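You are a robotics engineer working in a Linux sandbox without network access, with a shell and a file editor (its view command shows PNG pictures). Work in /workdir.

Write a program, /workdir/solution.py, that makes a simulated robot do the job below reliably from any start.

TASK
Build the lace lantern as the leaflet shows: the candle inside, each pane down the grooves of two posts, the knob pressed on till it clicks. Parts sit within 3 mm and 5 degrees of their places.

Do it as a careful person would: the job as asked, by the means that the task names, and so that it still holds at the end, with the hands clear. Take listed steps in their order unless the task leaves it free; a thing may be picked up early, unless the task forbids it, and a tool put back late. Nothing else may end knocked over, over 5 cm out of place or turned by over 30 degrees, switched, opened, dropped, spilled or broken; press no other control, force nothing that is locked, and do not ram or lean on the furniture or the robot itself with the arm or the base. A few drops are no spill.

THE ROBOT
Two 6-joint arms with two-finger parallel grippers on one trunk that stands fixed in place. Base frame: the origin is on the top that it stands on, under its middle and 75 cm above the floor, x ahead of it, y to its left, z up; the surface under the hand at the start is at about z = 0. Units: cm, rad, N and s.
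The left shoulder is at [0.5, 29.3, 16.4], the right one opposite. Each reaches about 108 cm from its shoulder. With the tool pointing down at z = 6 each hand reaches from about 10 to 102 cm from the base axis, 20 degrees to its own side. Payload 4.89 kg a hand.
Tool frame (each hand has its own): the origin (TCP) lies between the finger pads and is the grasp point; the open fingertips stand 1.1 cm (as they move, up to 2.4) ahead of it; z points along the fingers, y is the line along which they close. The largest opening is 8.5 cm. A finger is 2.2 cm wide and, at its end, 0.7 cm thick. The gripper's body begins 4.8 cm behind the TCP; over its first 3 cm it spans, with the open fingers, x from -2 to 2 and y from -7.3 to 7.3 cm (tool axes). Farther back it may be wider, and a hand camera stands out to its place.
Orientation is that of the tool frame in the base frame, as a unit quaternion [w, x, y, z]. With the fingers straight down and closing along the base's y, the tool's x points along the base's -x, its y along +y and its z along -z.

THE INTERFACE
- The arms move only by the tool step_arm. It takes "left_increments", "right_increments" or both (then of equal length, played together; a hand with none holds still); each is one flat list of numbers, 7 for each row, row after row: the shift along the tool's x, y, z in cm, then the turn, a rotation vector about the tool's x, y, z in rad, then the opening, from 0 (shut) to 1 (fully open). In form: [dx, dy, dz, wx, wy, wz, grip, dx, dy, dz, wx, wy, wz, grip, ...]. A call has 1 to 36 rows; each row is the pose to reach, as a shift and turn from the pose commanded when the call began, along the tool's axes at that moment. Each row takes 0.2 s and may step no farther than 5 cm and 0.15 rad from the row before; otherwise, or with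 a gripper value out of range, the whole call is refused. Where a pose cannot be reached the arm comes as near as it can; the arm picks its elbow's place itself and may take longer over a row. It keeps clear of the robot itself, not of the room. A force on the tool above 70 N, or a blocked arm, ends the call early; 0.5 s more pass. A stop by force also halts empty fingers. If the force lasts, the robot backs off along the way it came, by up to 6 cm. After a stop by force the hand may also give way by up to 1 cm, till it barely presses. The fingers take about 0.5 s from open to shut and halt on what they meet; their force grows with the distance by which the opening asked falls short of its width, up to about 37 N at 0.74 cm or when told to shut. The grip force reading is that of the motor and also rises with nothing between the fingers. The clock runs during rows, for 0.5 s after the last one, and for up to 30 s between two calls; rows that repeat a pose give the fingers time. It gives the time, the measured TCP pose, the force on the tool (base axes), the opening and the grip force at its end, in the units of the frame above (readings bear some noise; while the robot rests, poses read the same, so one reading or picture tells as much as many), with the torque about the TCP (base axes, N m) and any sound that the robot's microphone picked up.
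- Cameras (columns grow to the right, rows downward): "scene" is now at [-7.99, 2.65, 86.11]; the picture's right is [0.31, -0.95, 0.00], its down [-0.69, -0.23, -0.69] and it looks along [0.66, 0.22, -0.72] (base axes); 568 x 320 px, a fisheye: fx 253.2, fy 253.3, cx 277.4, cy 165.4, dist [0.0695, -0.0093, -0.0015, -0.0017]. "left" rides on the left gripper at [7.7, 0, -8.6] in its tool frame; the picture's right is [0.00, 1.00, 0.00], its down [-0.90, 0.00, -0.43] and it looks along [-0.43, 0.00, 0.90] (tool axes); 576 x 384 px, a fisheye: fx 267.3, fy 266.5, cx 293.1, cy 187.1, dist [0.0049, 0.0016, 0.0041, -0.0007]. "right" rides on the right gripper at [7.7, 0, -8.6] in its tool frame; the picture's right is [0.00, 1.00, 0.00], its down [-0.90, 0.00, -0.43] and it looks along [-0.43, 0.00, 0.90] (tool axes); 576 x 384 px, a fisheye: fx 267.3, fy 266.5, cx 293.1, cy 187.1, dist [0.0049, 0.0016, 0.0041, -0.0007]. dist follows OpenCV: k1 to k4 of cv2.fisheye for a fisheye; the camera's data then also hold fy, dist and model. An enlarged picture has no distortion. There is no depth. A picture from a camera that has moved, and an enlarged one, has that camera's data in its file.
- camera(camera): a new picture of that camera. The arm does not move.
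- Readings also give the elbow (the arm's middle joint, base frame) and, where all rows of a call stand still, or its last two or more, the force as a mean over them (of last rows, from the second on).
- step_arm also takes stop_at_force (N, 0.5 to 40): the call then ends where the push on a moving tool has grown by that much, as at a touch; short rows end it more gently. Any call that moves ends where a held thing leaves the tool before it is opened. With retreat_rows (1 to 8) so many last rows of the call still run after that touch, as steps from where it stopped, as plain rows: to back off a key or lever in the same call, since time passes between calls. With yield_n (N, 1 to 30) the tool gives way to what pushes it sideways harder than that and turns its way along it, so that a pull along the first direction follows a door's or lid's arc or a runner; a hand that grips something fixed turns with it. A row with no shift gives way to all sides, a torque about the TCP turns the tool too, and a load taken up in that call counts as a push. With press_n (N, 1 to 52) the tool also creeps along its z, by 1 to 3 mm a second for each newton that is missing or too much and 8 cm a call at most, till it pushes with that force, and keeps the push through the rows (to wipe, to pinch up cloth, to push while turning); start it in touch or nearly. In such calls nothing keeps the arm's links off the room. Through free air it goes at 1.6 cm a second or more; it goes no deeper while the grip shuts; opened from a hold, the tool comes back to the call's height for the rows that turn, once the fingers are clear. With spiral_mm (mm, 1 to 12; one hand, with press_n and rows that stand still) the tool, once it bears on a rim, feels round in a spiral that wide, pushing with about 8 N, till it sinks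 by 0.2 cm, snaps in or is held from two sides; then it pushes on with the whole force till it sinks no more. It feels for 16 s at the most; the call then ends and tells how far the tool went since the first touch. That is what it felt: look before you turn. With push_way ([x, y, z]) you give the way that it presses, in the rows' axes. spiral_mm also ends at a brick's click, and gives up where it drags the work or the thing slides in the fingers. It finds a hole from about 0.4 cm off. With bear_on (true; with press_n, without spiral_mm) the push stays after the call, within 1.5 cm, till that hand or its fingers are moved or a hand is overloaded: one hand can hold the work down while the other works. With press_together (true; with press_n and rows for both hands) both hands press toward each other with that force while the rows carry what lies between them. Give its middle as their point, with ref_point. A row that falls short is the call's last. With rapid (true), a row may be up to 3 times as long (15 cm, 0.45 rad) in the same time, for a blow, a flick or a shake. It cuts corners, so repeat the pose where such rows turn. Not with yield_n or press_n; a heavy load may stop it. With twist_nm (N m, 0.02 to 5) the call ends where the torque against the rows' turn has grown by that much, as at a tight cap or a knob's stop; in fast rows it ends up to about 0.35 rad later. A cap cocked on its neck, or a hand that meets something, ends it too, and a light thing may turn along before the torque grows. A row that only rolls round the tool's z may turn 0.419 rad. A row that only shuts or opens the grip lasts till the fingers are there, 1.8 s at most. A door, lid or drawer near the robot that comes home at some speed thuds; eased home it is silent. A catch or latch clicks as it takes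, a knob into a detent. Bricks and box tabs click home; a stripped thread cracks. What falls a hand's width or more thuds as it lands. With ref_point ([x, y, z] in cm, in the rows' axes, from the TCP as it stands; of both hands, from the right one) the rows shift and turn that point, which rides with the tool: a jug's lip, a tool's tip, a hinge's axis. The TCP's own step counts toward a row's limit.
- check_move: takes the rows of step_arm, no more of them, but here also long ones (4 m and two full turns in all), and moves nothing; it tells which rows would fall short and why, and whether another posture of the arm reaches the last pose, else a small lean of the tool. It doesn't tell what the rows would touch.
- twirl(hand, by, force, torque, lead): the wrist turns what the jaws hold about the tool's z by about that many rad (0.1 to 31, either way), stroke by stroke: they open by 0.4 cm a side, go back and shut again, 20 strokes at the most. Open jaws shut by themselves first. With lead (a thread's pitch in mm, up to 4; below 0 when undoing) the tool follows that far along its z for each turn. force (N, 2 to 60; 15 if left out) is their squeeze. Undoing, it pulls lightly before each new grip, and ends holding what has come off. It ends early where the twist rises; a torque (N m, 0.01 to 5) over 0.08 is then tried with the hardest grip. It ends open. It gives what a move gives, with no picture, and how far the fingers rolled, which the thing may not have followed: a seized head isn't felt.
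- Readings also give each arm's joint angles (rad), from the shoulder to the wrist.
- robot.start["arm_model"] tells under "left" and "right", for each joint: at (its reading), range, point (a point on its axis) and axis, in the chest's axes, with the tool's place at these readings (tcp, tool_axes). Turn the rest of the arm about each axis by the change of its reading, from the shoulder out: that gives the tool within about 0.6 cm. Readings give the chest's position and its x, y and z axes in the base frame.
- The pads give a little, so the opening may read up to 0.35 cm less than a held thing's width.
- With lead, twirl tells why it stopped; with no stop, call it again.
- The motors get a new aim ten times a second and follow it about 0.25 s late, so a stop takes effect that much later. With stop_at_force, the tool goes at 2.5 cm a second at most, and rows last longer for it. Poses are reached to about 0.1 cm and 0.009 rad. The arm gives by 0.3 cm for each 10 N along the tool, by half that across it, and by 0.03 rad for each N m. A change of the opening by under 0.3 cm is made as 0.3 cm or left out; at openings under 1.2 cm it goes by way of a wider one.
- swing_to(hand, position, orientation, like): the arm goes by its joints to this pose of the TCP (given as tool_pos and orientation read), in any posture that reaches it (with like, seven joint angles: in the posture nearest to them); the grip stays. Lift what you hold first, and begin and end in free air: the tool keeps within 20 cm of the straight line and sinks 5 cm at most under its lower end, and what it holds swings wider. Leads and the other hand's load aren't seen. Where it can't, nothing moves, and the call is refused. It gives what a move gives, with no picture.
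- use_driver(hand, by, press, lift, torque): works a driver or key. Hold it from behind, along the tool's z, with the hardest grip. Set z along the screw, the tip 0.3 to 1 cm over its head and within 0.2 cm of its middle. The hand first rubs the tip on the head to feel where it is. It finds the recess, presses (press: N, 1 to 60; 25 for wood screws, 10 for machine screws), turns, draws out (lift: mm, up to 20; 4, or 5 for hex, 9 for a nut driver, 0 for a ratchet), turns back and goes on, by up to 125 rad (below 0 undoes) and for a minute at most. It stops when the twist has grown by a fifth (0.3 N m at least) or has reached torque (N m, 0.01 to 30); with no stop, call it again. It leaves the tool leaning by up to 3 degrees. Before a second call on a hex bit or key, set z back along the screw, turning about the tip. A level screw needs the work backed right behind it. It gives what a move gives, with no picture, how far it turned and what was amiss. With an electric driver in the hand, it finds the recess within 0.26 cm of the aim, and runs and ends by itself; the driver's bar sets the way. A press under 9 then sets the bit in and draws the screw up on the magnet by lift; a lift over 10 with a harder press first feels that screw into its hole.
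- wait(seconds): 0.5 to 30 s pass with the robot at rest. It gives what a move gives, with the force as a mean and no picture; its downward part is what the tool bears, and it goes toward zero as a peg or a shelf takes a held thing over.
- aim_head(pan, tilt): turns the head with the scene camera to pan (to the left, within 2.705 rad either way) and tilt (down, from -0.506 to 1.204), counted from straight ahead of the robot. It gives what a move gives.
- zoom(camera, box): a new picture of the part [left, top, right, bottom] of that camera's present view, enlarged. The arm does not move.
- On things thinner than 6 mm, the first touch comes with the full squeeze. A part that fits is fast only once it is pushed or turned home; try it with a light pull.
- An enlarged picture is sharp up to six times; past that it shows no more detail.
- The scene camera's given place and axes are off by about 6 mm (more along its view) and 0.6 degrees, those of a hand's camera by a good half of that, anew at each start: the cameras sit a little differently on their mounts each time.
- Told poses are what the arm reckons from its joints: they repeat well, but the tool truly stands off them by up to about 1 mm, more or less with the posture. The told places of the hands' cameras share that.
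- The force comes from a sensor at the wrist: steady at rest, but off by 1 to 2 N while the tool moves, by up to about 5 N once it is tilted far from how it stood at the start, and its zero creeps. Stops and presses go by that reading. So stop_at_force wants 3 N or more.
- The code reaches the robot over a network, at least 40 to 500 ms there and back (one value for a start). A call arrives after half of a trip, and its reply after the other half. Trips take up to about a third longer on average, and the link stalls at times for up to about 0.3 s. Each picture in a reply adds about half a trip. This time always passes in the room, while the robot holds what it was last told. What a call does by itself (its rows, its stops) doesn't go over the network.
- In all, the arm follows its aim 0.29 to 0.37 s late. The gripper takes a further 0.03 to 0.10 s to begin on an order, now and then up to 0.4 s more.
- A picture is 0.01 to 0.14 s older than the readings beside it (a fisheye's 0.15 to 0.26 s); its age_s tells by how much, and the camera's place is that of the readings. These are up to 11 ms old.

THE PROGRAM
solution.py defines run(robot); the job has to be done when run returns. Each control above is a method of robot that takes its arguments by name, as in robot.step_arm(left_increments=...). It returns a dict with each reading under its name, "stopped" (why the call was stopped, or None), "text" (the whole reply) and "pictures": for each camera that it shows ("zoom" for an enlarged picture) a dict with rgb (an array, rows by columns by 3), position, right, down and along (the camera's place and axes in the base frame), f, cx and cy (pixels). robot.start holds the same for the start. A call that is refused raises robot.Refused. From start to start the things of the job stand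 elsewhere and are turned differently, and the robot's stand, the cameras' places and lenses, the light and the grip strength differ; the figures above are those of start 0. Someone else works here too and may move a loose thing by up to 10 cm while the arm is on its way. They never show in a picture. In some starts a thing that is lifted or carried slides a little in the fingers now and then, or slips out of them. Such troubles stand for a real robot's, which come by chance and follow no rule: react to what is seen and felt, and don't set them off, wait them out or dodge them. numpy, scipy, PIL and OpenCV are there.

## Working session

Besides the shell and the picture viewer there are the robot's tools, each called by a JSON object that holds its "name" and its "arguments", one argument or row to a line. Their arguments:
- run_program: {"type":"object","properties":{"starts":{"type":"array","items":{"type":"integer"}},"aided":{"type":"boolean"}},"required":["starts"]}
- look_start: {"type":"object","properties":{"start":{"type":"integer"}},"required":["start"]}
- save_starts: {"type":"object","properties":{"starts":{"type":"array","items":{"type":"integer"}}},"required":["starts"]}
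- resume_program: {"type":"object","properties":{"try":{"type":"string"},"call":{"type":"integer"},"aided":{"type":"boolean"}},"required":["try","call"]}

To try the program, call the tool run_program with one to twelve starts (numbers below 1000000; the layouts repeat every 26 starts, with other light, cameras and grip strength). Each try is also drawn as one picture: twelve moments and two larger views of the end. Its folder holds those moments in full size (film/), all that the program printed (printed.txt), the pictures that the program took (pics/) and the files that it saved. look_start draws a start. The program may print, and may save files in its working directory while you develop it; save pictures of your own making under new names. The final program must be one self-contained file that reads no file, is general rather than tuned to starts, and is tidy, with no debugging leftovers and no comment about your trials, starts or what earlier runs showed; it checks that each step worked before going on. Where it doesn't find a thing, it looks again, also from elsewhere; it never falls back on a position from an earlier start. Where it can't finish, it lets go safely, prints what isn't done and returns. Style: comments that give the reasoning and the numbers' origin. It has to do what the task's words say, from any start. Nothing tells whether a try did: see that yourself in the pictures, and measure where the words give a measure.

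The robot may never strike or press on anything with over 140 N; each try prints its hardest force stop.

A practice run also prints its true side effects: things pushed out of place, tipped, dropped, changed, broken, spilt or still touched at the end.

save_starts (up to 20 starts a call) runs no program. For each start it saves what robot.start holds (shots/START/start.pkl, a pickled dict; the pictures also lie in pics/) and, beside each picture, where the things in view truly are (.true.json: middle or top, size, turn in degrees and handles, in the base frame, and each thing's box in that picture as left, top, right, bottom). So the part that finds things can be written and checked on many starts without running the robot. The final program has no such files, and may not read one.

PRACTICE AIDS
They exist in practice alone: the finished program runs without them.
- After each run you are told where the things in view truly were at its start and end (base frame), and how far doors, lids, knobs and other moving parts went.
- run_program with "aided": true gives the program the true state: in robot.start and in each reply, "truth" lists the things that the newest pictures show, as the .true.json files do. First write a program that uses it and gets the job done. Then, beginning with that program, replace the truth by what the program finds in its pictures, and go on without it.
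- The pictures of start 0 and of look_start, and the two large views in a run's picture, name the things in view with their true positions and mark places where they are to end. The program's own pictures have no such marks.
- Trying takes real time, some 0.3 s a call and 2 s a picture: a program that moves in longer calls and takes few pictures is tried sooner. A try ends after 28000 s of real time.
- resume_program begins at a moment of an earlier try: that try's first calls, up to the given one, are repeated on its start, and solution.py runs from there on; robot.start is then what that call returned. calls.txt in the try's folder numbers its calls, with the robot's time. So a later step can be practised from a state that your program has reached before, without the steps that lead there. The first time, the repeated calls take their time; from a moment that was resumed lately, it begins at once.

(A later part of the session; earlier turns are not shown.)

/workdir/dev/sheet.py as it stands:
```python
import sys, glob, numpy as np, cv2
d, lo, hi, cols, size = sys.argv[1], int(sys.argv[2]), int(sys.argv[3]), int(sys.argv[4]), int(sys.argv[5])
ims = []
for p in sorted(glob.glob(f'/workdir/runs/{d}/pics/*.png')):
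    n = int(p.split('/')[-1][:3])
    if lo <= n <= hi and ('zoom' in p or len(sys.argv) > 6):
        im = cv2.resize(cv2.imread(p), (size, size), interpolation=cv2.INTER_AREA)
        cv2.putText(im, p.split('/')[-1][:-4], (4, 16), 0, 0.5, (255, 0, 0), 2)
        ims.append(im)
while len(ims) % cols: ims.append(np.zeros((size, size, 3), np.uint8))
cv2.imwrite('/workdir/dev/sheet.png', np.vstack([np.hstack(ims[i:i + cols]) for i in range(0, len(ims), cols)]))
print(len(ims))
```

{"name": "run_program", "arguments": {
  "starts": [202,203,204,205,206,207,208,209,210,211,212,213]
}}

```text
start 202: the program ran to its end; ended at 537 s after 334 calls; force stops 0; side effects: none; picture: runs/045_start202/film.png
truly, at the start (base frame, cm): lantern base middle [30.5, -4.2, 1.1], turned -79.0 degrees; candle cup middle [21.5, 24.9, 0.9], turned -28.0 degrees; flameless candle middle [8.1, 22.3, 3.2], turned 60.0 degrees; corner post middle [11.5, 7.5, 8.0], turned -65.0 degrees; lace pane middle [27.0, -22.8, 6.6], turned -68.0 degrees; corner post middle [16.9, 10.1, 8.0], turned 25.0 degrees; lace pane middle [31.2, -21.1, 6.6], turned -68.0 degrees; corner post middle [14.0, 2.1, 8.0], turned -65.0 degrees; lace pane middle [35.4, -19.4, 6.6], turned -68.0 degrees; corner post middle [19.5, 4.7, 8.0], turned -155.0 degrees; lace pane middle [39.5, -17.7, 6.6], turned -68.0 degrees; top frame middle [38.2, 16.6, 0.6], turned -79.0 degrees; lantern roof middle [41.7, -41.9, 3.5], turned 85.0 degrees; roof knob middle [47.8, -27.3, 1.6], turned 137.0 degrees; leaflet middle [59.9, 0.0, 13.3], turned -80.0 degrees; pane rack middle [33.3, -20.3, 1.5], turned -68.0 degrees
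truly, at the end (base frame, cm): lantern base middle [30.5, -4.2, 1.1], turned -79.0 degrees; candle cup middle [30.5, -4.2, 2.5], turned -47.0 degrees; flameless candle middle [30.5, -4.2, 5.6], turned 70.0 degrees; corner post middle [36.6, -8.3, 8.0], turned 101.0 degrees; lace pane middle [31.5, -9.4, 8.2], turned 11.0 degrees; corner post middle [26.4, -10.3, 8.0], turned 11.0 degrees; lace pane middle [29.5, 0.9, 8.2], turned 11.0 degrees; corner post middle [24.4, -0.1, 8.0], turned -79.0 degrees; lace pane middle [35.6, -3.2, 8.2], turned -79.0 degrees; corner post middle [34.6, 1.9, 8.0], turned -169.0 degrees; lace pane middle [25.4, -5.2, 8.2], turned -79.0 degrees; top frame middle [30.5, -4.3, 14.8], turned -79.0 degrees; lantern roof middle [30.5, -4.3, 18.1], turned -169.0 degrees; roof knob middle [30.5, -4.3, 22.2], turned 178.0 degrees; pane rack middle [33.3, -20.3, 1.5], turned -68.0 degrees; post board middle [15.5, 6.1, 1.1], turned -65.0 degrees
Trying again: the candle isn't where it was.
The lantern is built, and the knob has clicked.
END real 488 cpu 53 pics 94

start 203: the program ran to its end; ended at 475 s after 324 calls; force stops 0; side effects: none; picture: runs/045_start203/film.png
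truly, at the start (base frame, cm): lantern base middle [14.6, -6.6, 1.1], turned -42.0 degrees; candle cup middle [23.6, 32.2, 0.9], turned -124.0 degrees; flameless candle middle [8.3, 8.1, 3.2], turned 36.0 degrees; corner post middle [17.1, 18.8, 8.0], turned -93.0 degrees; lace pane middle [25.9, -24.2, 6.6], turned -58.0 degrees; corner post middle [23.0, 18.5, 8.0], turned -3.0 degrees; lace pane middle [29.7, -21.8, 6.6], turned -58.0 degrees; corner post middle [16.7, 12.9, 8.0], turned -93.0 degrees; lace pane middle [33.5, -19.4, 6.6], turned -58.0 degrees; corner post middle [22.7, 12.5, 8.0], turned 177.0 degrees; lace pane middle [37.3, -17.0, 6.6], turned -58.0 degrees; top frame middle [37.4, 9.5, 0.6], turned -62.0 degrees; lantern roof middle [48.4, -25.2, 3.5], turned -51.0 degrees; roof knob middle [30.9, -4.3, 1.6], turned 104.0 degrees; leaflet middle [61.3, 1.8, 13.3], turned -79.0 degrees; pane rack middle [31.6, -20.6, 1.5], turned -58.0 degrees
truly, at the end (base frame, cm): lantern base middle [14.6, -6.6, 1.1], turned -42.0 degrees; candle cup middle [14.6, -6.5, 2.5], turned -107.0 degrees; flameless candle middle [14.6, -6.6, 5.6], turned 23.0 degrees; corner post middle [7.2, -6.9, 8.0], turned -42.0 degrees; lace pane middle [10.8, -3.1, 8.2], turned 48.0 degrees; corner post middle [14.9, -13.9, 8.0], turned 47.0 degrees; lace pane middle [18.5, -10.0, 8.2], turned -132.0 degrees; corner post middle [14.2, 0.8, 8.0], turned -132.0 degrees; lace pane middle [18.1, -2.7, 8.2], turned -42.0 degrees; corner post middle [21.9, -6.2, 8.0], turned 138.0 degrees; lace pane middle [11.1, -10.3, 8.2], turned -42.0 degrees; top frame middle [14.6, -6.5, 14.8], turned -42.0 degrees; lantern roof middle [14.6, -6.5, 18.1], turned -42.0 degrees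; roof knob middle [14.6, -6.5, 22.2], turned 122.0 degrees; pane rack middle [31.7, -20.5, 1.5], turned -58.0 degrees; post board middle [19.9, 15.7, 1.1], turned -93.0 degrees
The lantern is built, and the knob has clicked.
END real 469 cpu 53 pics 96

start 204: the program ran to its end; ended at 492 s after 318 calls; force stops 0; side effects: none; picture: runs/045_start204/film.png
truly, at the start (base frame, cm): lantern base middle [21.0, -21.8, 1.1], turned 40.0 degrees; candle cup middle [11.4, 12.8, 0.9], turned -13.0 degrees; flameless candle middle [20.3, 17.6, 3.2], turned -91.0 degrees; corner post middle [24.1, 4.8, 8.0], turned -68.0 degrees; lace pane middle [32.5, -31.9, 6.6], turned -76.0 degrees; corner post middle [29.7, 7.1, 8.0], turned 22.0 degrees; lace pane middle [36.9, -30.9, 6.6], turned -76.0 degrees; corner post middle [26.4, -0.8, 8.0], turned -68.0 degrees; lace pane middle [41.3, -29.8, 6.6], turned -76.0 degrees; corner post middle [31.9, 1.5, 8.0], turned -158.0 degrees; lace pane middle [45.6, -28.7, 6.6], turned -76.0 degrees; top frame middle [44.4, 16.9, 0.6], turned -52.0 degrees; lantern roof middle [55.1, -44.4, 3.5], turned -49.0 degrees; roof knob middle [46.5, -51.6, 1.6], turned 23.0 degrees; leaflet middle [64.2, -10.1, 13.3], turned -75.0 degrees; pane rack middle [39.1, -30.3, 1.5], turned -76.0 degrees
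truly, at the end (base frame, cm): lantern base middle [21.0, -21.8, 1.1], turned 40.0 degrees; candle cup middle [20.9, -21.8, 2.5], turned -33.0 degrees; flameless candle middle [21.0, -21.8, 5.6], turned -111.0 degrees; corner post middle [28.3, -22.5, 8.0], turned 130.0 degrees; lace pane middle [25.0, -18.5, 8.2], turned -50.0 degrees; corner post middle [20.3, -29.1, 8.0], turned 39.0 degrees; lace pane middle [16.9, -25.2, 8.2], turned -50.0 degrees; corner post middle [13.7, -21.1, 8.0], turned -51.0 degrees; lace pane middle [17.7, -17.8, 8.2], turned -141.0 degrees; corner post middle [21.7, -14.5, 8.0], turned -140.0 degrees; lace pane middle [24.3, -25.8, 8.2], turned -140.0 degrees; top frame middle [21.0, -21.7, 14.8], turned -140.0 degrees; lantern roof middle [21.0, -21.8, 18.1], turned -50.0 degrees; roof knob middle [21.0, -21.8, 22.2], turned 3.0 degrees; pane rack middle [39.1, -30.3, 1.5], turned -76.0 degrees; post board middle [28.0, 3.1, 1.1], turned -68.0 degrees
The lantern is built, and the knob has clicked.
END real 451 cpu 49 pics 90

start 205: the program ran to its end; ended at 523 s after 345 calls; force stops 0; side effects: none; picture: runs/045_start205/film.png
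truly, at the start (base frame, cm): lantern base middle [30.5, -4.2, 1.1], turned -65.0 degrees; candle cup middle [7.0, 20.9, 0.9], turned 175.0 degrees; flameless candle middle [9.9, 30.2, 3.2], turned 90.0 degrees; corner post middle [18.5, 15.8, 8.0], turned -79.0 degrees; lace pane middle [28.9, -25.2, 6.6], turned -64.0 degrees; corner post middle [24.3, 17.0, 8.0], turned 11.0 degrees; lace pane middle [33.0, -23.2, 6.6], turned -64.0 degrees; corner post middle [19.6, 10.0, 8.0], turned -79.0 degrees; lace pane middle [37.0, -21.2, 6.6], turned -64.0 degrees; corner post middle [25.5, 11.1, 8.0], turned -169.0 degrees; lace pane middle [41.0, -19.2, 6.6], turned -64.0 degrees; top frame middle [33.7, 26.0, 0.6], turned 128.0 degrees; lantern roof middle [53.3, -39.5, 3.5], turned 114.0 degrees; roof knob middle [22.6, -29.6, 1.6], turned 158.0 degrees; leaflet middle [57.5, 0.7, 13.3], turned -76.0 degrees; pane rack middle [35.0, -22.2, 1.5], turned -64.0 degrees
truly, at the end (base frame, cm): lantern base middle [30.5, -4.2, 1.1], turned -65.0 degrees; candle cup middle [30.5, -4.2, 2.5], turned 140.0 degrees; flameless candle middle [30.5, -4.3, 5.6], turned 25.0 degrees; corner post middle [37.5, -6.6, 8.0], turned 115.0 degrees; lace pane middle [32.8, -8.8, 8.2], turned 26.0 degrees; corner post middle [28.1, -11.1, 8.0], turned 25.0 degrees; lace pane middle [28.3, 0.5, 8.2], turned 26.0 degrees; corner post middle [23.6, -1.7, 8.0], turned -65.0 degrees; lace pane middle [25.8, -6.4, 8.2], turned -64.0 degrees; corner post middle [33.0, 2.8, 8.0], turned -155.0 degrees; lace pane middle [35.2, -1.9, 8.2], turned -65.0 degrees; top frame middle [30.6, -4.2, 14.8], turned 116.0 degrees; lantern roof middle [30.6, -4.2, 18.1], turned -154.0 degrees; roof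 knob middle [30.6, -4.2, 22.2], turned -177.0 degrees; leaflet middle [57.5, 0.7, 13.3], turned -76.0 degrees; post board middle [22.0, 13.5, 1.1], turned -79.0 degrees
The lantern is built, and the knob has clicked.
END real 476 cpu 56 pics 102

start 206: the program ran to its end; ended at 458 s after 321 calls; force stops 0; side effects: none; picture: runs/045_start206/film.png
truly, at the start (base frame, cm): lantern base middle [27.1, -8.1, 1.1], turned -73.0 degrees; candle cup middle [3.0, 15.4, 0.9], turned -26.0 degrees; flameless candle middle [7.8, -15.5, 3.2], turned 89.0 degrees; corner post middle [14.5, 12.1, 8.0], turned -64.0 degrees; lace pane middle [19.2, -27.5, 6.6], turned -98.0 degrees; corner post middle [19.8, 14.7, 8.0], turned 26.0 degrees; lace pane middle [23.7, -28.2, 6.6], turned -98.0 degrees; corner post middle [17.1, 6.7, 8.0], turned -64.0 degrees; lace pane middle [28.1, -28.8, 6.6], turned -98.0 degrees; corner post middle [22.5, 9.3, 8.0], turned -154.0 degrees; lace pane middle [32.6, -29.4, 6.6], turned -98.0 degrees; top frame middle [34.6, 13.1, 0.6], turned -79.0 degrees; lantern roof middle [48.8, -38.3, 3.5], turned 48.0 degrees; roof knob middle [26.1, -47.5, 1.6], turned 92.0 degrees; leaflet middle [55.0, -0.7, 13.3], turned -82.0 degrees; pane rack middle [25.9, -28.5, 1.5], turned -98.0 degrees
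truly, at the end (base frame, cm): lantern base middle [27.2, -8.1, 1.1], turned -73.0 degrees; lace pane middle [32.1, -6.6, 8.2], turned -73.0 degrees; corner post middle [23.6, -14.6, 8.0], turned 16.0 degrees; lace pane middle [22.1, -9.5, 8.2], turned -73.0 degrees; corner post middle [20.7, -4.5, 8.0], turned -73.0 degrees; lace pane middle [28.6, -13.0, 8.2], turned -163.0 degrees; corner post middle [30.6, -1.6, 8.0], turned -163.0 degrees; lace pane middle [25.7, -3.1, 8.2], turned -163.0 degrees; top frame middle [27.2, -8.0, 14.8], turned -73.0 degrees; lantern roof middle [27.2, -8.0, 18.1], turned 107.0 degrees; roof knob middle [27.2, -8.0, 22.2], turned 167.0 degrees; leaflet middle [55.0, -0.7, 13.3], turned -82.0 degrees; post board middle [18.5, 10.7, 1.1], turned -64.0 degrees; pane rack middle [25.9, -28.5, 1.5], turned -98.0 degrees
The lantern is built, and the knob has clicked.
END real 452 cpu 52 pics 91

start 207: the program ran to its end; ended at 541 s after 347 calls; force stops 0; side effects: none; picture: runs/045_start207/film.png
truly, at the start (base frame, cm): lantern base middle [23.4, -4.2, 1.1], turned -79.0 degrees; candle cup middle [-8.2, 20.3, 0.9], turned -53.0 degrees; flameless candle middle [16.5, 37.4, 3.2], turned -68.0 degrees; corner post middle [11.3, 20.2, 8.0], turned -90.0 degrees; lace pane middle [7.5, -12.3, 6.6], turned -108.0 degrees; corner post middle [17.3, 20.1, 8.0], turned 0.0 degrees; lace pane middle [11.6, -13.7, 6.6], turned -108.0 degrees; corner post middle [11.3, 14.2, 8.0], turned -90.0 degrees; lace pane middle [14.4, -18.8, 6.6], turned -108.0 degrees; corner post middle [17.3, 14.1, 8.0], turned 180.0 degrees; lace pane middle [19.0, -19.4, 6.6], turned -108.0 degrees; top frame middle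 [31.1, 16.6, 0.6], turned -79.0 degrees; lantern roof middle [33.4, -37.7, 3.5], turned 100.0 degrees; roof knob middle [42.4, -23.6, 1.6], turned 64.0 degrees; leaflet middle [54.1, 0.5, 13.3], turned -80.0 degrees; post board middle [14.3, 17.1, 1.1], turned -90.0 degrees
truly, at the end (base frame, cm): lantern base middle [23.4, -4.2, 1.1], turned -79.0 degrees; flameless candle middle [23.5, -4.3, 5.6], turned -61.0 degrees; corner post middle [17.4, -0.1, 8.0], turned -80.0 degrees; corner post middle [19.4, -10.3, 8.0], turned 11.0 degrees; lace pane middle [18.4, -5.3, 8.2], turned -79.0 degrees; corner post middle [29.5, -8.4, 8.0], turned 101.0 degrees; corner post middle [27.6, 1.9, 8.0], turned -169.0 degrees; top frame middle [23.4, -4.3, 14.8], turned -79.0 degrees; lantern roof middle [23.5, -4.3, 18.1], turned -169.0 degrees; roof knob middle [23.5, -4.3, 22.2], turned 105.0 degrees; pane rack middle [12.9, -16.9, 1.5], turned -108.0 degrees; leaflet middle [54.1, 0.5, 13.3], turned -80.0 degrees; post board middle [14.3, 16.8, 1.1], turned -90.0 degrees
Trying again: the right arm stopped short.
The lantern is built, and the knob has clicked.
END real 486 cpu 55 pics 102

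start 208: the program ran to its end; ended at 550 s after 328 calls; force stops 0; side effects: none; picture: runs/045_start208/film.png
truly, at the start (base frame, cm): lantern base middle [30.0, -4.9, 1.1], turned -59.0 degrees; candle cup middle [21.5, 34.7, 0.9], turned -117.0 degrees; flameless candle middle [12.3, 28.4, 3.2], turned 175.0 degrees; corner post middle [11.4, 8.7, 8.0], turned -55.0 degrees; lace pane middle [27.3, -31.8, 6.6], turned -54.0 degrees; corner post middle [16.3, 12.2, 8.0], turned 35.0 degrees; lace pane middle [30.9, -29.2, 6.6], turned -54.0 degrees; corner post middle [14.8, 3.8, 8.0], turned -55.0 degrees; lace pane middle [34.6, -26.5, 6.6], turned -54.0 degrees; corner post middle [19.7, 7.2, 8.0], turned -145.0 degrees; lace pane middle [38.2, -23.9, 6.6], turned -54.0 degrees; top frame middle [38.2, 16.6, 0.6], turned -79.0 degrees; lantern roof middle [49.1, -40.3, 3.5], turned -32.0 degrees; roof knob middle [20.9, -14.7, 1.6], turned -156.0 degrees; leaflet middle [58.4, 5.2, 13.3], turned -80.0 degrees; pane rack middle [32.8, -27.8, 1.5], turned -54.0 degrees
truly, at the end (base frame, cm): lantern base middle [30.0, -4.9, 1.1], turned -59.0 degrees; candle cup middle [30.0, -4.9, 2.5], turned -146.0 degrees; flameless candle middle [29.9, -4.9, 5.6], turned 143.0 degrees; corner post middle [37.1, -6.7, 8.0], turned 121.0 degrees; lace pane middle [32.7, -9.4, 8.2], turned 31.0 degrees; corner post middle [28.2, -12.0, 8.0], turned 31.0 degrees; lace pane middle [27.2, -0.4, 8.2], turned 31.0 degrees; corner post middle [22.8, -3.1, 8.0], turned -59.0 degrees; lace pane middle [25.5, -7.6, 8.2], turned -59.0 degrees; corner post middle [31.8, 2.2, 8.0], turned -150.0 degrees; lace pane middle [34.4, -2.2, 8.2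], turned -59.0 degrees; top frame middle [30.0, -5.0, 14.8], turned -59.0 degrees; lantern roof middle [30.0, -4.9, 18.1], turned 31.0 degrees; roof knob middle [30.0, -4.9, 22.2], turned -155.0 degrees; leaflet middle [58.4, 5.2, 13.3], turned -80.0 degrees; post board middle [15.5, 8.0, 1.1], turned -55.0 degrees
The lantern is built, and the knob has clicked.
END real 476 cpu 53 pics 92

start 209: the program ran to its end; ended at 595 s after 389 calls; force stops 0; side effects: none; picture: runs/045_start209/film.png
truly, at the start (base frame, cm): lantern base middle [30.5, -4.2, 1.1], turned -79.0 degrees; candle cup middle [13.4, 29.4, 0.9], turned -164.0 degrees; flameless candle middle [7.1, 22.5, 3.2], turned 37.0 degrees; corner post middle [14.0, 12.2, 8.0], turned -97.0 degrees; lace pane middle [26.4, -23.7, 6.6], turned -81.0 degrees; corner post middle [20.0, 11.5, 8.0], turned -7.0 degrees; lace pane middle [30.8, -23.0, 6.6], turned -81.0 degrees; corner post middle [13.3, 6.2, 8.0], turned -97.0 degrees; lace pane middle [35.3, -22.3, 6.6], turned -81.0 degrees; corner post middle [19.2, 5.5, 8.0], turned 173.0 degrees; lace pane middle [39.7, -21.6, 6.6], turned -81.0 degrees; top frame middle [37.9, 21.9, 0.6], turned -63.0 degrees; lantern roof middle [43.7, -36.6, 3.5], turned -149.0 degrees; leaflet middle [60.2, -1.3, 13.3], turned -80.0 degrees; pane rack middle [33.0, -22.6, 1.5], turned -81.0 degrees
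truly, at the end (base frame, cm): lantern base middle [30.5, -4.2, 1.1], turned -79.0 degrees; corner post middle [36.6, -8.3, 8.0], turned 100.0 degrees; lace pane middle [31.5, -9.3, 8.2], turned 11.0 degrees; corner post middle [26.4, -10.3, 8.0], turned 11.0 degrees; corner post middle [24.4, -0.1, 8.0], turned -78.0 degrees; lace pane middle [25.5, -5.3, 8.2], turned -79.0 degrees; top frame middle [30.5, -4.2, 14.8], turned -79.0 degrees; lantern roof middle [30.5, -4.2, 18.1], turned -79.0 degrees; roof knob middle [30.5, -4.2, 22.2], turned 94.0 degrees; pane rack middle [33.1, -22.6, 1.5], turned -81.0 degrees; post board middle [16.6, 8.8, 1.1], turned -97.0 degrees; leaflet middle [60.2, -1.3, 13.3], turned -80.0 degrees
Trying again: the knob isn't where it was.
Trying again: the knob isn't where it was.
Trying again: the knob isn't where it was.
The lantern is built, and the knob has clicked.
END real 547 cpu 66 pics 120

start 210: the program ran to its end; ended at 551 s after 343 calls; force stops 0; side effects: none; picture: runs/045_start210/film.png
truly, at the start (base frame, cm): lantern base middle [30.5, -11.3, 1.1], turned -79.0 degrees; candle cup middle [24.2, 26.6, 0.9], turned 2.0 degrees; flameless candle middle [12.9, 27.2, 3.2], turned 18.0 degrees; corner post middle [16.6, 12.0, 8.0], turned -107.0 degrees; lace pane middle [26.5, -30.1, 6.6], turned -79.0 degrees; corner post middle [22.3, 10.3, 8.0], turned -17.0 degrees; lace pane middle [30.9, -29.3, 6.6], turned -79.0 degrees; corner post middle [14.8, 6.3, 8.0], turned -107.0 degrees; lace pane middle [35.3, -28.4, 6.6], turned -79.0 degrees; corner post middle [20.6, 4.5, 8.0], turned 163.0 degrees; lace pane middle [39.7, -27.6, 6.6], turned -79.0 degrees; top frame middle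 [39.4, 11.0, 0.6], turned -77.0 degrees; lantern roof middle [32.4, -54.4, 3.5], turned -127.0 degrees; roof knob middle [7.9, -17.0, 1.6], turned -172.0 degrees; leaflet middle [62.2, -13.8, 13.3], turned -75.0 degrees; pane rack middle [33.1, -28.9, 1.5], turned -79.0 degrees
truly, at the end (base frame, cm): lantern base middle [30.5, -11.3, 1.1], turned -79.0 degrees; candle cup middle [30.5, -11.3, 2.5], turned -11.0 degrees; flameless candle middle [30.6, -11.4, 5.6], turned -31.0 degrees; corner post middle [26.4, -17.4, 8.0], turned 11.0 degrees; lace pane middle [31.5, -16.4, 8.2], turned 11.0 degrees; corner post middle [24.4, -7.2, 8.0], turned -79.0 degrees; lace pane middle [29.5, -6.2, 8.2], turned 11.0 degrees; corner post middle [34.6, -5.2, 8.0], turned -169.0 degrees; lace pane middle [25.3, -12.3, 8.2], turned -79.0 degrees; lace pane middle [35.6, -10.3, 8.2], turned -79.0 degrees; top frame middle [30.5, -11.3, 14.8], turned -79.0 degrees; lantern roof middle [30.5, -11.3, 18.1], turned -79.0 degrees; roof knob middle [30.5, -11.3, 22.2], turned 169.0 degrees; pane rack middle [33.0, -28.9, 1.5], turned -79.0 degrees; leaflet middle [62.2, -13.8, 13.3], turned -75.0 degrees; post board middle [18.6, 8.3, 1.1], turned -107.0 degrees
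Trying again: the cup isn't where it was.
The lantern is built, and the knob has clicked.
END real 481 cpu 55 pics 101

start 211: the program ran to its end; ended at 623 s after 333 calls; force stops 0; side effects: none; picture: runs/045_start211/film.png
truly, at the start (base frame, cm): lantern base middle [7.7, -15.7, 1.1], turned 48.0 degrees; candle cup middle [0.8, 23.6, 0.9], turned -62.0 degrees; flameless candle middle [21.6, -3.6, 3.2], turned -98.0 degrees; corner post middle [13.4, 14.6, 8.0], turned -77.0 degrees; lace pane middle [22.7, -29.8, 6.6], turned -70.0 degrees; corner post middle [19.2, 15.9, 8.0], turned 13.0 degrees; lace pane middle [26.9, -28.3, 6.6], turned -70.0 degrees; corner post middle [14.7, 8.7, 8.0], turned -77.0 degrees; lace pane middle [31.2, -26.7, 6.6], turned -70.0 degrees; corner post middle [20.6, 10.1, 8.0], turned -167.0 degrees; lace pane middle [35.4, -25.1, 6.6], turned -70.0 degrees; top frame middle [30.7, 17.3, 0.6], turned -85.0 degrees; lantern roof middle [35.7, -47.0, 3.5], turned 88.0 degrees; roof knob middle [38.6, -18.6, 1.6], turned -121.0 degrees; leaflet middle [54.1, 3.3, 13.3], turned -78.0 degrees; pane rack middle [29.1, -27.5, 1.5], turned -70.0 degrees
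truly, at the end (base frame, cm): lantern base middle [7.7, -15.7, 1.1], turned 48.0 degrees; candle cup middle [7.6, -15.7, 2.5], turned -45.0 degrees; flameless candle middle [7.7, -15.7, 5.6], turned -110.0 degrees; corner post middle [0.3, -16.1, 8.0], turned -42.0 degrees; lace pane middle [3.8, -12.2, 8.2], turned -132.0 degrees; corner post middle [8.0, -23.1, 8.0], turned 48.0 degrees; lace pane middle [11.5, -19.2, 8.2], turned -132.0 degrees; corner post middle [7.3, -8.4, 8.0], turned -132.0 degrees; lace pane middle [11.1, -11.9, 8.2], turned -43.0 degrees; corner post middle [15.0, -15.4, 8.0], turned 138.0 degrees; lace pane middle [4.1, -19.6, 8.2], turned -42.0 degrees; top frame middle [7.7, -15.8, 14.8], turned -132.0 degrees; lantern roof middle [7.7, -15.7, 18.1], turned 47.0 degrees; roof knob middle [7.7, -15.7, 22.2], turned -134.0 degrees; pane rack middle [29.2, -27.4, 1.5], turned -70.0 degrees
The lantern is built, and the knob has clicked.
END real 509 cpu 52 pics 97

start 212: the program ran to its end; ended at 476 s after 340 calls; force stops 0; side effects: none; picture: runs/045_start212/film.png
truly, at the start (base frame, cm): lantern base middle [32.4, -2.4, 1.1], turned -59.0 degrees; candle cup middle [13.1, 30.1, 0.9], turned -93.0 degrees; flameless candle middle [28.6, 16.3, 3.2], turned -16.0 degrees; corner post middle [9.9, 11.2, 8.0], turned -73.0 degrees; lace pane middle [24.5, -19.1, 6.6], turned -110.0 degrees; corner post middle [15.6, 13.0, 8.0], turned 17.0 degrees; lace pane middle [28.8, -20.6, 6.6], turned -110.0 degrees; corner post middle [11.7, 5.5, 8.0], turned -73.0 degrees; lace pane middle [33.0, -22.1, 6.6], turned -110.0 degrees; corner post middle [17.4, 7.3, 8.0], turned -163.0 degrees; lace pane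 middle [37.2, -23.6, 6.6], turned -110.0 degrees; top frame middle [42.8, 24.2, 0.6], turned -36.0 degrees; lantern roof middle [53.6, -38.9, 3.5], turned -158.0 degrees; roof knob middle [23.8, -32.4, 1.6], turned -117.0 degrees; leaflet middle [58.4, -7.2, 13.3], turned -65.0 degrees; pane rack middle [30.9, -21.3, 1.5], turned -110.0 degrees
truly, at the end (base frame, cm): lantern base middle [32.4, -2.4, 1.1], turned -59.0 degrees; candle cup middle [32.4, -2.4, 2.5], turned -93.0 degrees; flameless candle middle [32.5, -2.3, 5.6], turned -54.0 degrees; corner post middle [39.5, -4.2, 8.0], turned 121.0 degrees; lace pane middle [35.1, -6.9, 8.2], turned -149.0 degrees; corner post middle [30.6, -9.5, 8.0], turned 31.0 degrees; lace pane middle [29.8, 2.1, 8.2], turned -149.0 degrees; corner post middle [25.3, -0.5, 8.0], turned -59.0 degrees; corner post middle [34.2, 4.8, 8.0], turned -150.0 degrees; lace pane middle [27.9, -5.0, 8.2], turned -59.0 degrees; top frame middle [32.4, -2.3, 14.8], turned -59.0 degrees; lantern roof middle [32.4, -2.3, 18.1], turned -149.0 degrees; roof knob middle [32.4, -2.3, 22.2], turned -86.0 degrees; post board middle [13.7, 9.1, 1.1], turned -72.0 degrees; leaflet middle [58.4, -7.2, 13.3], turned -65.0 degrees; pane rack middle [30.9, -21.4, 1.5], turned -109.0 degrees
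Trying again: the candle isn't where it was.
The lantern is built, and the knob has clicked.
END real 456 cpu 54 pics 99

start 213: the program ran to its end; ended at 477 s after 330 calls; force stops 0; side effects: none; picture: runs/045_start213/film.png
truly, at the start (base frame, cm): lantern base middle [34.1, -14.8, 1.1], turned -79.0 degrees; candle cup middle [11.5, 19.9, 0.9], turned 119.0 degrees; flameless candle middle [13.9, -7.1, 3.2], turned 17.0 degrees; corner post middle [22.3, 5.6, 8.0], turned -76.0 degrees; lace pane middle [32.6, -40.1, 6.6], turned -66.0 degrees; corner post middle [28.1, 7.0, 8.0], turned 14.0 degrees; lace pane middle [36.7, -38.2, 6.6], turned -66.0 degrees; corner post middle [23.7, -0.2, 8.0], turned -76.0 degrees; lace pane middle [40.8, -36.4, 6.6], turned -66.0 degrees; corner post middle [29.6, 1.2, 8.0], turned -166.0 degrees; lace pane middle [44.9, -34.5, 6.6], turned -66.0 degrees; top frame middle [41.7, 6.0, 0.6], turned -79.0 degrees; lantern roof middle [55.2, -49.9, 3.5], turned 58.0 degrees; roof knob middle [38.5, -52.0, 1.6], turned -124.0 degrees; leaflet middle [62.0, -9.5, 13.3], turned -77.0 degrees; pane rack middle [38.8, -37.3, 1.5], turned -66.0 degrees
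truly, at the end (base frame, cm): lantern base middle [34.1, -14.8, 1.1], turned -79.0 degrees; candle cup middle [34.0, -14.9, 2.5], turned 71.0 degrees; flameless candle middle [33.9, -14.8, 5.6], turned -35.0 degrees; corner post middle [40.2, -18.9, 8.0], turned 101.0 degrees; lace pane middle [28.9, -15.8, 8.2], turned -79.0 degrees; corner post middle [30.0, -20.9, 8.0], turned 11.0 degrees; lace pane middle [39.1, -13.8, 8.2], turned -79.0 degrees; corner post middle [28.0, -10.7, 8.0], turned -79.0 degrees; lace pane middle [35.1, -19.9, 8.2], turned 11.0 degrees; corner post middle [38.2, -8.7, 8.0], turned -170.0 degrees; lace pane middle [33.1, -9.7, 8.2], turned 11.0 degrees; top frame middle [34.0, -14.7, 14.8], turned -79.0 degrees; lantern roof middle [34.1, -14.8, 18.1], turned 101.0 degrees; roof knob middle [34.1, -14.8, 22.2], turned -53.0 degrees; leaflet middle [62.0, -9.5, 13.3], turned -77.0 degrees; post board middle [25.9, 3.4, 1.1], turned -76.0 degrees
Trying again: the candle isn't where it was.
The lantern is built, and the knob has clicked.
END real 444 cpu 53 pics 96
```

```bash
cd /workdir; grep -n "knob" runs/045_start209/log.txt | cut -c1-190 | head -60
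```

```text
5:   3.2 c7 scan scene missing ['leaflet', 'base', 'frame', 'pane rack', 'post board', 'roof', 'candle', 'cup', 'knob']
22:  12.9 c18 scan left missing ['knob']
39:  12.9 c28   anding#19 p25 knobx1 fit 0.58 col 0.83 d [-0.01 -0.3  -0.01] [0. 0. 0.] -> [14.99 -26.80 -0.01 yaw 0.0 tilt 0.0]
40:  12.9 c28    try knob left fit 0.58 plain True at [ 14.99 -26.8 ]
206: 465.8 c294 STATE knob
207: 465.8 c294 fetch knob left [14.99 -26.80 2.84 yaw 120.0 tilt 0.0]
208: 479.8 c299   anding#115 p86 knobx1 fit 0.54 col 0.83 d [ 0.08  0.14 -0.02] [0. 0. 0.] -> [15.07 -26.66 -0.02 yaw 0.0 tilt 0.0]
209: 482.1 c302   anding#116 p87 knobx1 fit 0.00 col 0.00 d [0. 0. 0.] [0. 0. 0.] -> [15.07 -26.66 0.00 yaw 0.0 tilt 0.0]
210: 482.1 c303   anding#117 p88 knobx1 fit 0.39 col 0.77 d [ 5.42 -3.07 -0.01] [0. 0. 0.] -> [20.49 -29.73 -0.01 yaw 0.0 tilt 0.0]
211: 482.1 c303    try knob left fit 0.39 plain False at [ 20.49 -29.73]
212: 482.1 c303 scan left missing ['knob']
213: 482.1 c305   anding#118 p90 knobx1 fit 0.21 col 0.77 d [-0.26  0.56 -0.  ] [0. 0. 0.] -> [20.74 -29.94 -0.00 yaw 0.0 tilt 0.0]
214: 482.1 c305    try knob left fit 0.21 plain False at [ 20.74 -29.94]
215: 482.1 c305 scan scene missing ['knob']
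216: 488.3 c308 scan left missing ['knob']
217: 488.3 c310   anding#119 p93 knobx1 fit 0.30 col 0.92 d [ 0.41 -0.14 -0.01] [0. 0. 0.] -> [21.41 -30.64 -0.01 yaw 0.0 tilt 0.0]
218: 488.3 c310    try knob left fit 0.30 plain True at [ 21.41 -30.64]
219: 494.6 c312 scan right missing ['knob']
220: 494.6 c314   anding#120 p95 knobx1 fit 0.31 col 0.75 d [-0.26  0.21 -0.02] [0. 0. 0.] -> [21.24 -30.29 -0.02 yaw 0.0 tilt 0.0]
221: 494.6 c314    try knob right fit 0.31 plain True at [ 21.24 -30.29]
222: 494.6 c314 scan scene missing ['knob']
223: 494.6 c316   anding#121 p97 knobx1 fit 0.33 col 0.83 d [-0.45  0.22  0.  ] [0. 0. 0.] -> [21.55 -30.28 0.00 yaw 0.0 tilt 0.0]
224: 494.6 c316    try knob scene fit 0.33 plain True at [ 21.55 -30.28]
225: 501.0 c318 scan right missing ['knob']
226: 501.0 c320   anding#122 p99 knobx1 fit 0.24 col 0.51 d [0.61 0.05 0.01] [0. 0. 0.] -> [22.61 -30.95 0.01 yaw 0.0 tilt 0.0]
227: 501.0 c320    try knob right fit 0.24 plain True at [ 22.61 -30.95]
228: 506.3 c322 scan right missing ['knob']
229: 506.3 c324   anding#123 p101 knobx1 fit 0.33 col 0.79 d [ 0.55 -0.29  0.01] [0. 0. 0.] -> [22.05 -31.29 0.01 yaw 0.0 tilt 0.0]
230: 506.3 c324    try knob right fit 0.33 plain True at [ 22.05 -31.29]
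231: 506.3 c324 scan scene missing ['knob']
232: 506.3 c325 Trying again: the knob isn't where it was.
233: 510.8 c330    seek knob close 1 fit 0.00 [22.27 -32.11 1.68 yaw -131.9 tilt 81.2] False
234: 515.0 c334    seek knob close 2 fit 0.56 [22.14 -30.84 0.17 yaw 146.1 tilt 30.1] [20.19 -29.48 1.76 yaw -131.1 tilt 88.3]
235: 515.0 c334 SOUGHT knob [20.19 -29.48 1.76 yaw -40.9 tilt 88.3] true tilt 92 middle [ 21.38 -30.5    1.72] looks 4
238: 515.0 c334 STATE knob
239: 515.0 c334 fetch knob right [22.64 -31.60 2.50 yaw 139.1 tilt 57.3]
240: 523.7 c339 Trying again: the knob isn't where it was.
241: 527.1 c344    seek knob close 1 fit 0.00 [21.05 -30.88 3.15 yaw 120.1 tilt 13.1] False
242: 531.3 c348    seek knob close 2 fit 0.53 [21.25 -32.32 0.61 yaw 7.0 tilt 61.7] [20.07 -29.48 1.72 yaw -163.0 tilt 88.7]
243: 531.3 c348 SOUGHT knob [20.07 -29.48 1.72 yaw -40.4 tilt 88.7] true tilt 91 middle [ 21.26 -30.49   1.69] looks 4
246: 531.3 c348 STATE knob
247: 531.3 c348 fetch knob right [22.53 -31.57 2.48 yaw 139.6 tilt 56.9]
248: 539.5 c353 Trying again: the knob isn't where it was.
249: 543.0 c358    seek knob close 1 fit 0.00 [21.04 -30.34 3.21 yaw 68.8 tilt 16.0] False
250: 546.9 c362    seek knob close 2 fit 0.52 [20.13 -29.45 2.03 yaw 128.9 tilt 69.0] [20.00 -29.63 1.48 yaw 55.9 tilt 88.8]
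251: 546.9 c362 SOUGHT knob [20.00 -29.63 1.48 yaw -40.7 tilt 88.8] true tilt 91 middle [ 21.19 -30.65   1.45] looks 4
254: 546.9 c362 STATE knob
255: 546.9 c362 fetch knob right [22.45 -31.74 2.24 yaw 139.3 tilt 56.8]
256: 564.8 c374 deliver knob right to base width 2.76 [30.24 -5.01 23.73 yaw -108.9 tilt 34.4]
257: 575.1 c379   e_held#130 p119 knobx1 fit 0.62 col 0.52 d [0.11 0.03 0.06] [ 2. 42. -2.] -> [30.47 -4.32 25.42 yaw -109.2 tilt 2.2]
259: 579.2 c382   e_held#132 p120 knobx1 fit 0.63 col 0.61 d [-0.01 -0.03  0.02] [ 1.  1. -1.] -> [30.49 -4.31 22.46 yaw -108.6 tilt 0.1]
261: 584.0 c384    touched knob proud 0.36 aside (0, 0) force [-0.2  0.3 -0.3]
263: 595.2 c389 The lantern is built, and the knob has clicked.
```

```bash
cd /workdir; ls runs/045_start209/pics | tail -48 | tr '\n' ' '; ls runs/045_start209 | grep pkl | tr '\n' ' '; python3 dev/sheet.py 045_start209 355 420 7 250; grep -h "SOUGHT\|isn't where" runs/0[34]*/log.txt | wc -l; grep -l "SOUGHT" runs/0[34]*/log.txt | tr '\n' ' '
```

```text
357_zoom.json 357_zoom.png 360_right.json 360_right.png 361_zoom.json 361_zoom.png 364_right.json 364_right.png 365_zoom.json 365_zoom.png 366_scene.json 366_scene.png 370_right.json 370_right.png 371_zoom.json 371_zoom.png 374_right.json 374_right.png 375_zoom.json 375_zoom.png 380_zoom.json 380_zoom.png 384_right.json 384_right.png 385_zoom.json 385_zoom.png 388_left.json 388_left.png 389_zoom.json 389_zoom.png 395_zoom.json 395_zoom.png 399_right.json 399_right.png 400_zoom.json 400_zoom.png 403_left.json 403_left.png 404_zoom.json 404_zoom.png 409_zoom.json 409_zoom.png 412_zoom.json 412_zoom.png 422_zoom.json 422_zoom.png 425_zoom.json 425_zoom.png seek_334.pkl seek_348.pkl seek_362.pkl state_116.pkl state_137.pkl state_160.pkl state_183.pkl state_206.pkl state_229.pkl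 state_252.pkl state_273.pkl state_28.pkl state_294.pkl state_334.pkl state_348.pkl state_362.pkl state_51.pkl state_74.pkl state_95.pkl 14
49
runs/031_start84/log.txt runs/032_start84/log.txt runs/033_start103/log.txt runs/033_start117/log.txt runs/033_start97/log.txt runs/036_start118/log.txt runs/037_start136/log.txt runs/038_start150/log.txt runs/039_start154/log.txt runs/039_start156/log.txt runs/040_start168/log.txt runs/040_start170/log.txt runs/040_start175/log.txt runs/045_start209/log.txt 
```

View /workdir/dev/sheet.png

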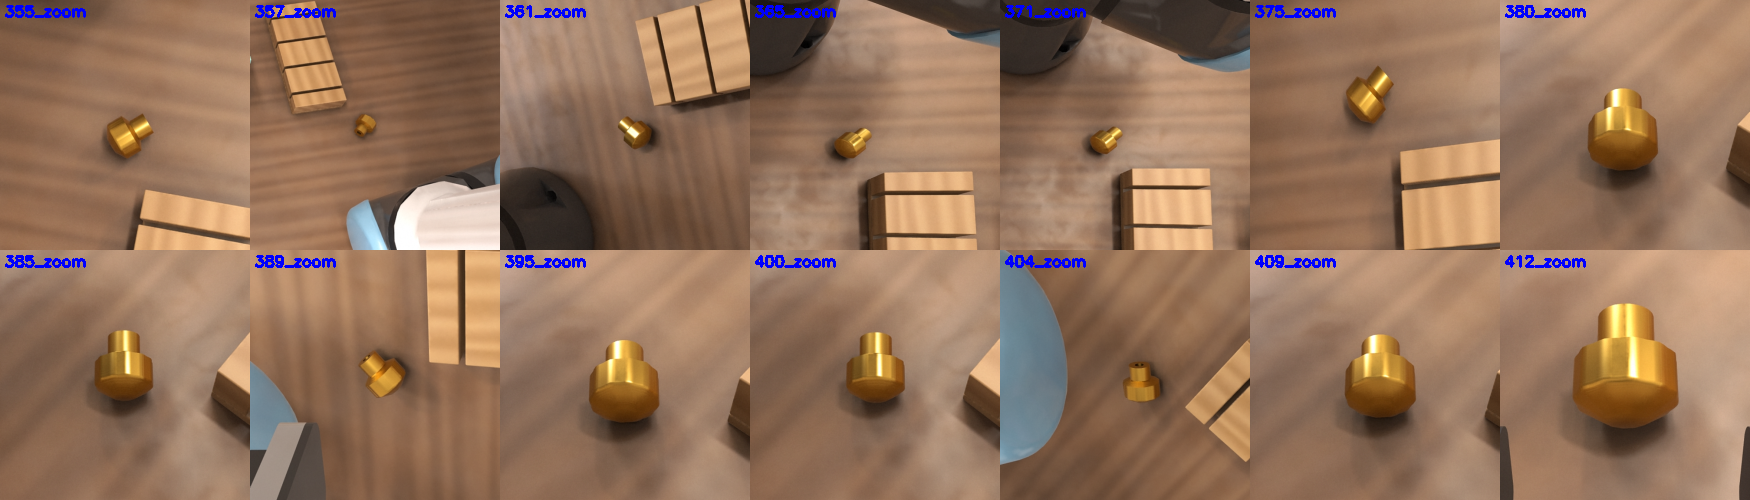

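```bash
cd /workdir/dev && ls && cat build.sh && grep -n "locate_tumbled" p*.py
```

```text
L.sh
base.py
build.sh
cal0.pkl
col1.py
corners.pkl
e1.py
e2.py
e3.py
e4.py
e5.py
e6.py
e7.py
ed.py
final_042.py
fing_fit.pkl
inside.png
inside.py
last_build.py
lib.py
meas1.py
meas2.py
meas3.py
meas4.py
meas5.py
meas6.py
mont.py
old1
old2
old3
old4
old5
old6
old7
old8
p0_head.py
p1_geom.py
p2_view.py
p3_parts.py
p4_reach.py
p5_find.py
p6_arm.py
p7_room.py
p8_job.py
p8_plan.py
p9_debug.py
panes.pkl
rp.py
s1.png
s2.png
sheet.png
sheet.py
slides.py
st.py
t_25.py
t_b3.py
t_body.py
t_body2.py
t_col.py
t_f0.py
t_f1.py
t_f2.py
t_fits.py
t_fr.py
t_hp.py
t_k.py
t_kin.py
t_lf.py
t_lf2.py
t_lf3.py
t_lf4.py
t_off.py
t_pane0.py
t_pane1.py
t_pane2.py
t_plan.py
t_pn.py
t_rp.py
t_seed.py
t_self.py
t_sk.py
t_tmp.py
t_tmp2.py
t_way.py
t_x.py
tp1.txt
tp2.txt
truth.py
unused.py
util.py
x_fing.py
x_jam.py
x_plug.py
x_r.py
#!/bin/bash
cd /workdir/dev
cat p0_head.py p1_geom.py p2_view.py p3_parts.py p4_reach.py p5_find.py p6_arm.py p7_room.py p8_plan.py p8_job.py > /workdir/solution.py
if [ "$1" != final ]; then cat p9_debug.py >> /workdir/solution.py; else sed -i '/^ *print(f"   /d' /workdir/solution.py; fi
python3 -c "import ast;ast.parse(open('/workdir/solution.py').read())"; wc -l /workdir/solution.py
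p5_find.py:393:def locate_tumbled(piece, views, others, reach):
p5_find.py:417:        return locate_tumbled(guess, views, others, reach) + 0.06 * (tilt_of(guess.T) < 0.6), guess.T
p8_job.py:27:            fit = locate_tumbled(piece, [view], room.others(group), 0.12)
p9_debug.py:122:    global locate_tumbled, unexplained
p9_debug.py:123:    inner, last, un, every, lost = locate_tumbled, [], unexplained, [], piece.T
p9_debug.py:126:    locate_tumbled, unexplained = spy, spy2
p9_debug.py:129:        locate_tumbled, unexplained = inner, un
```

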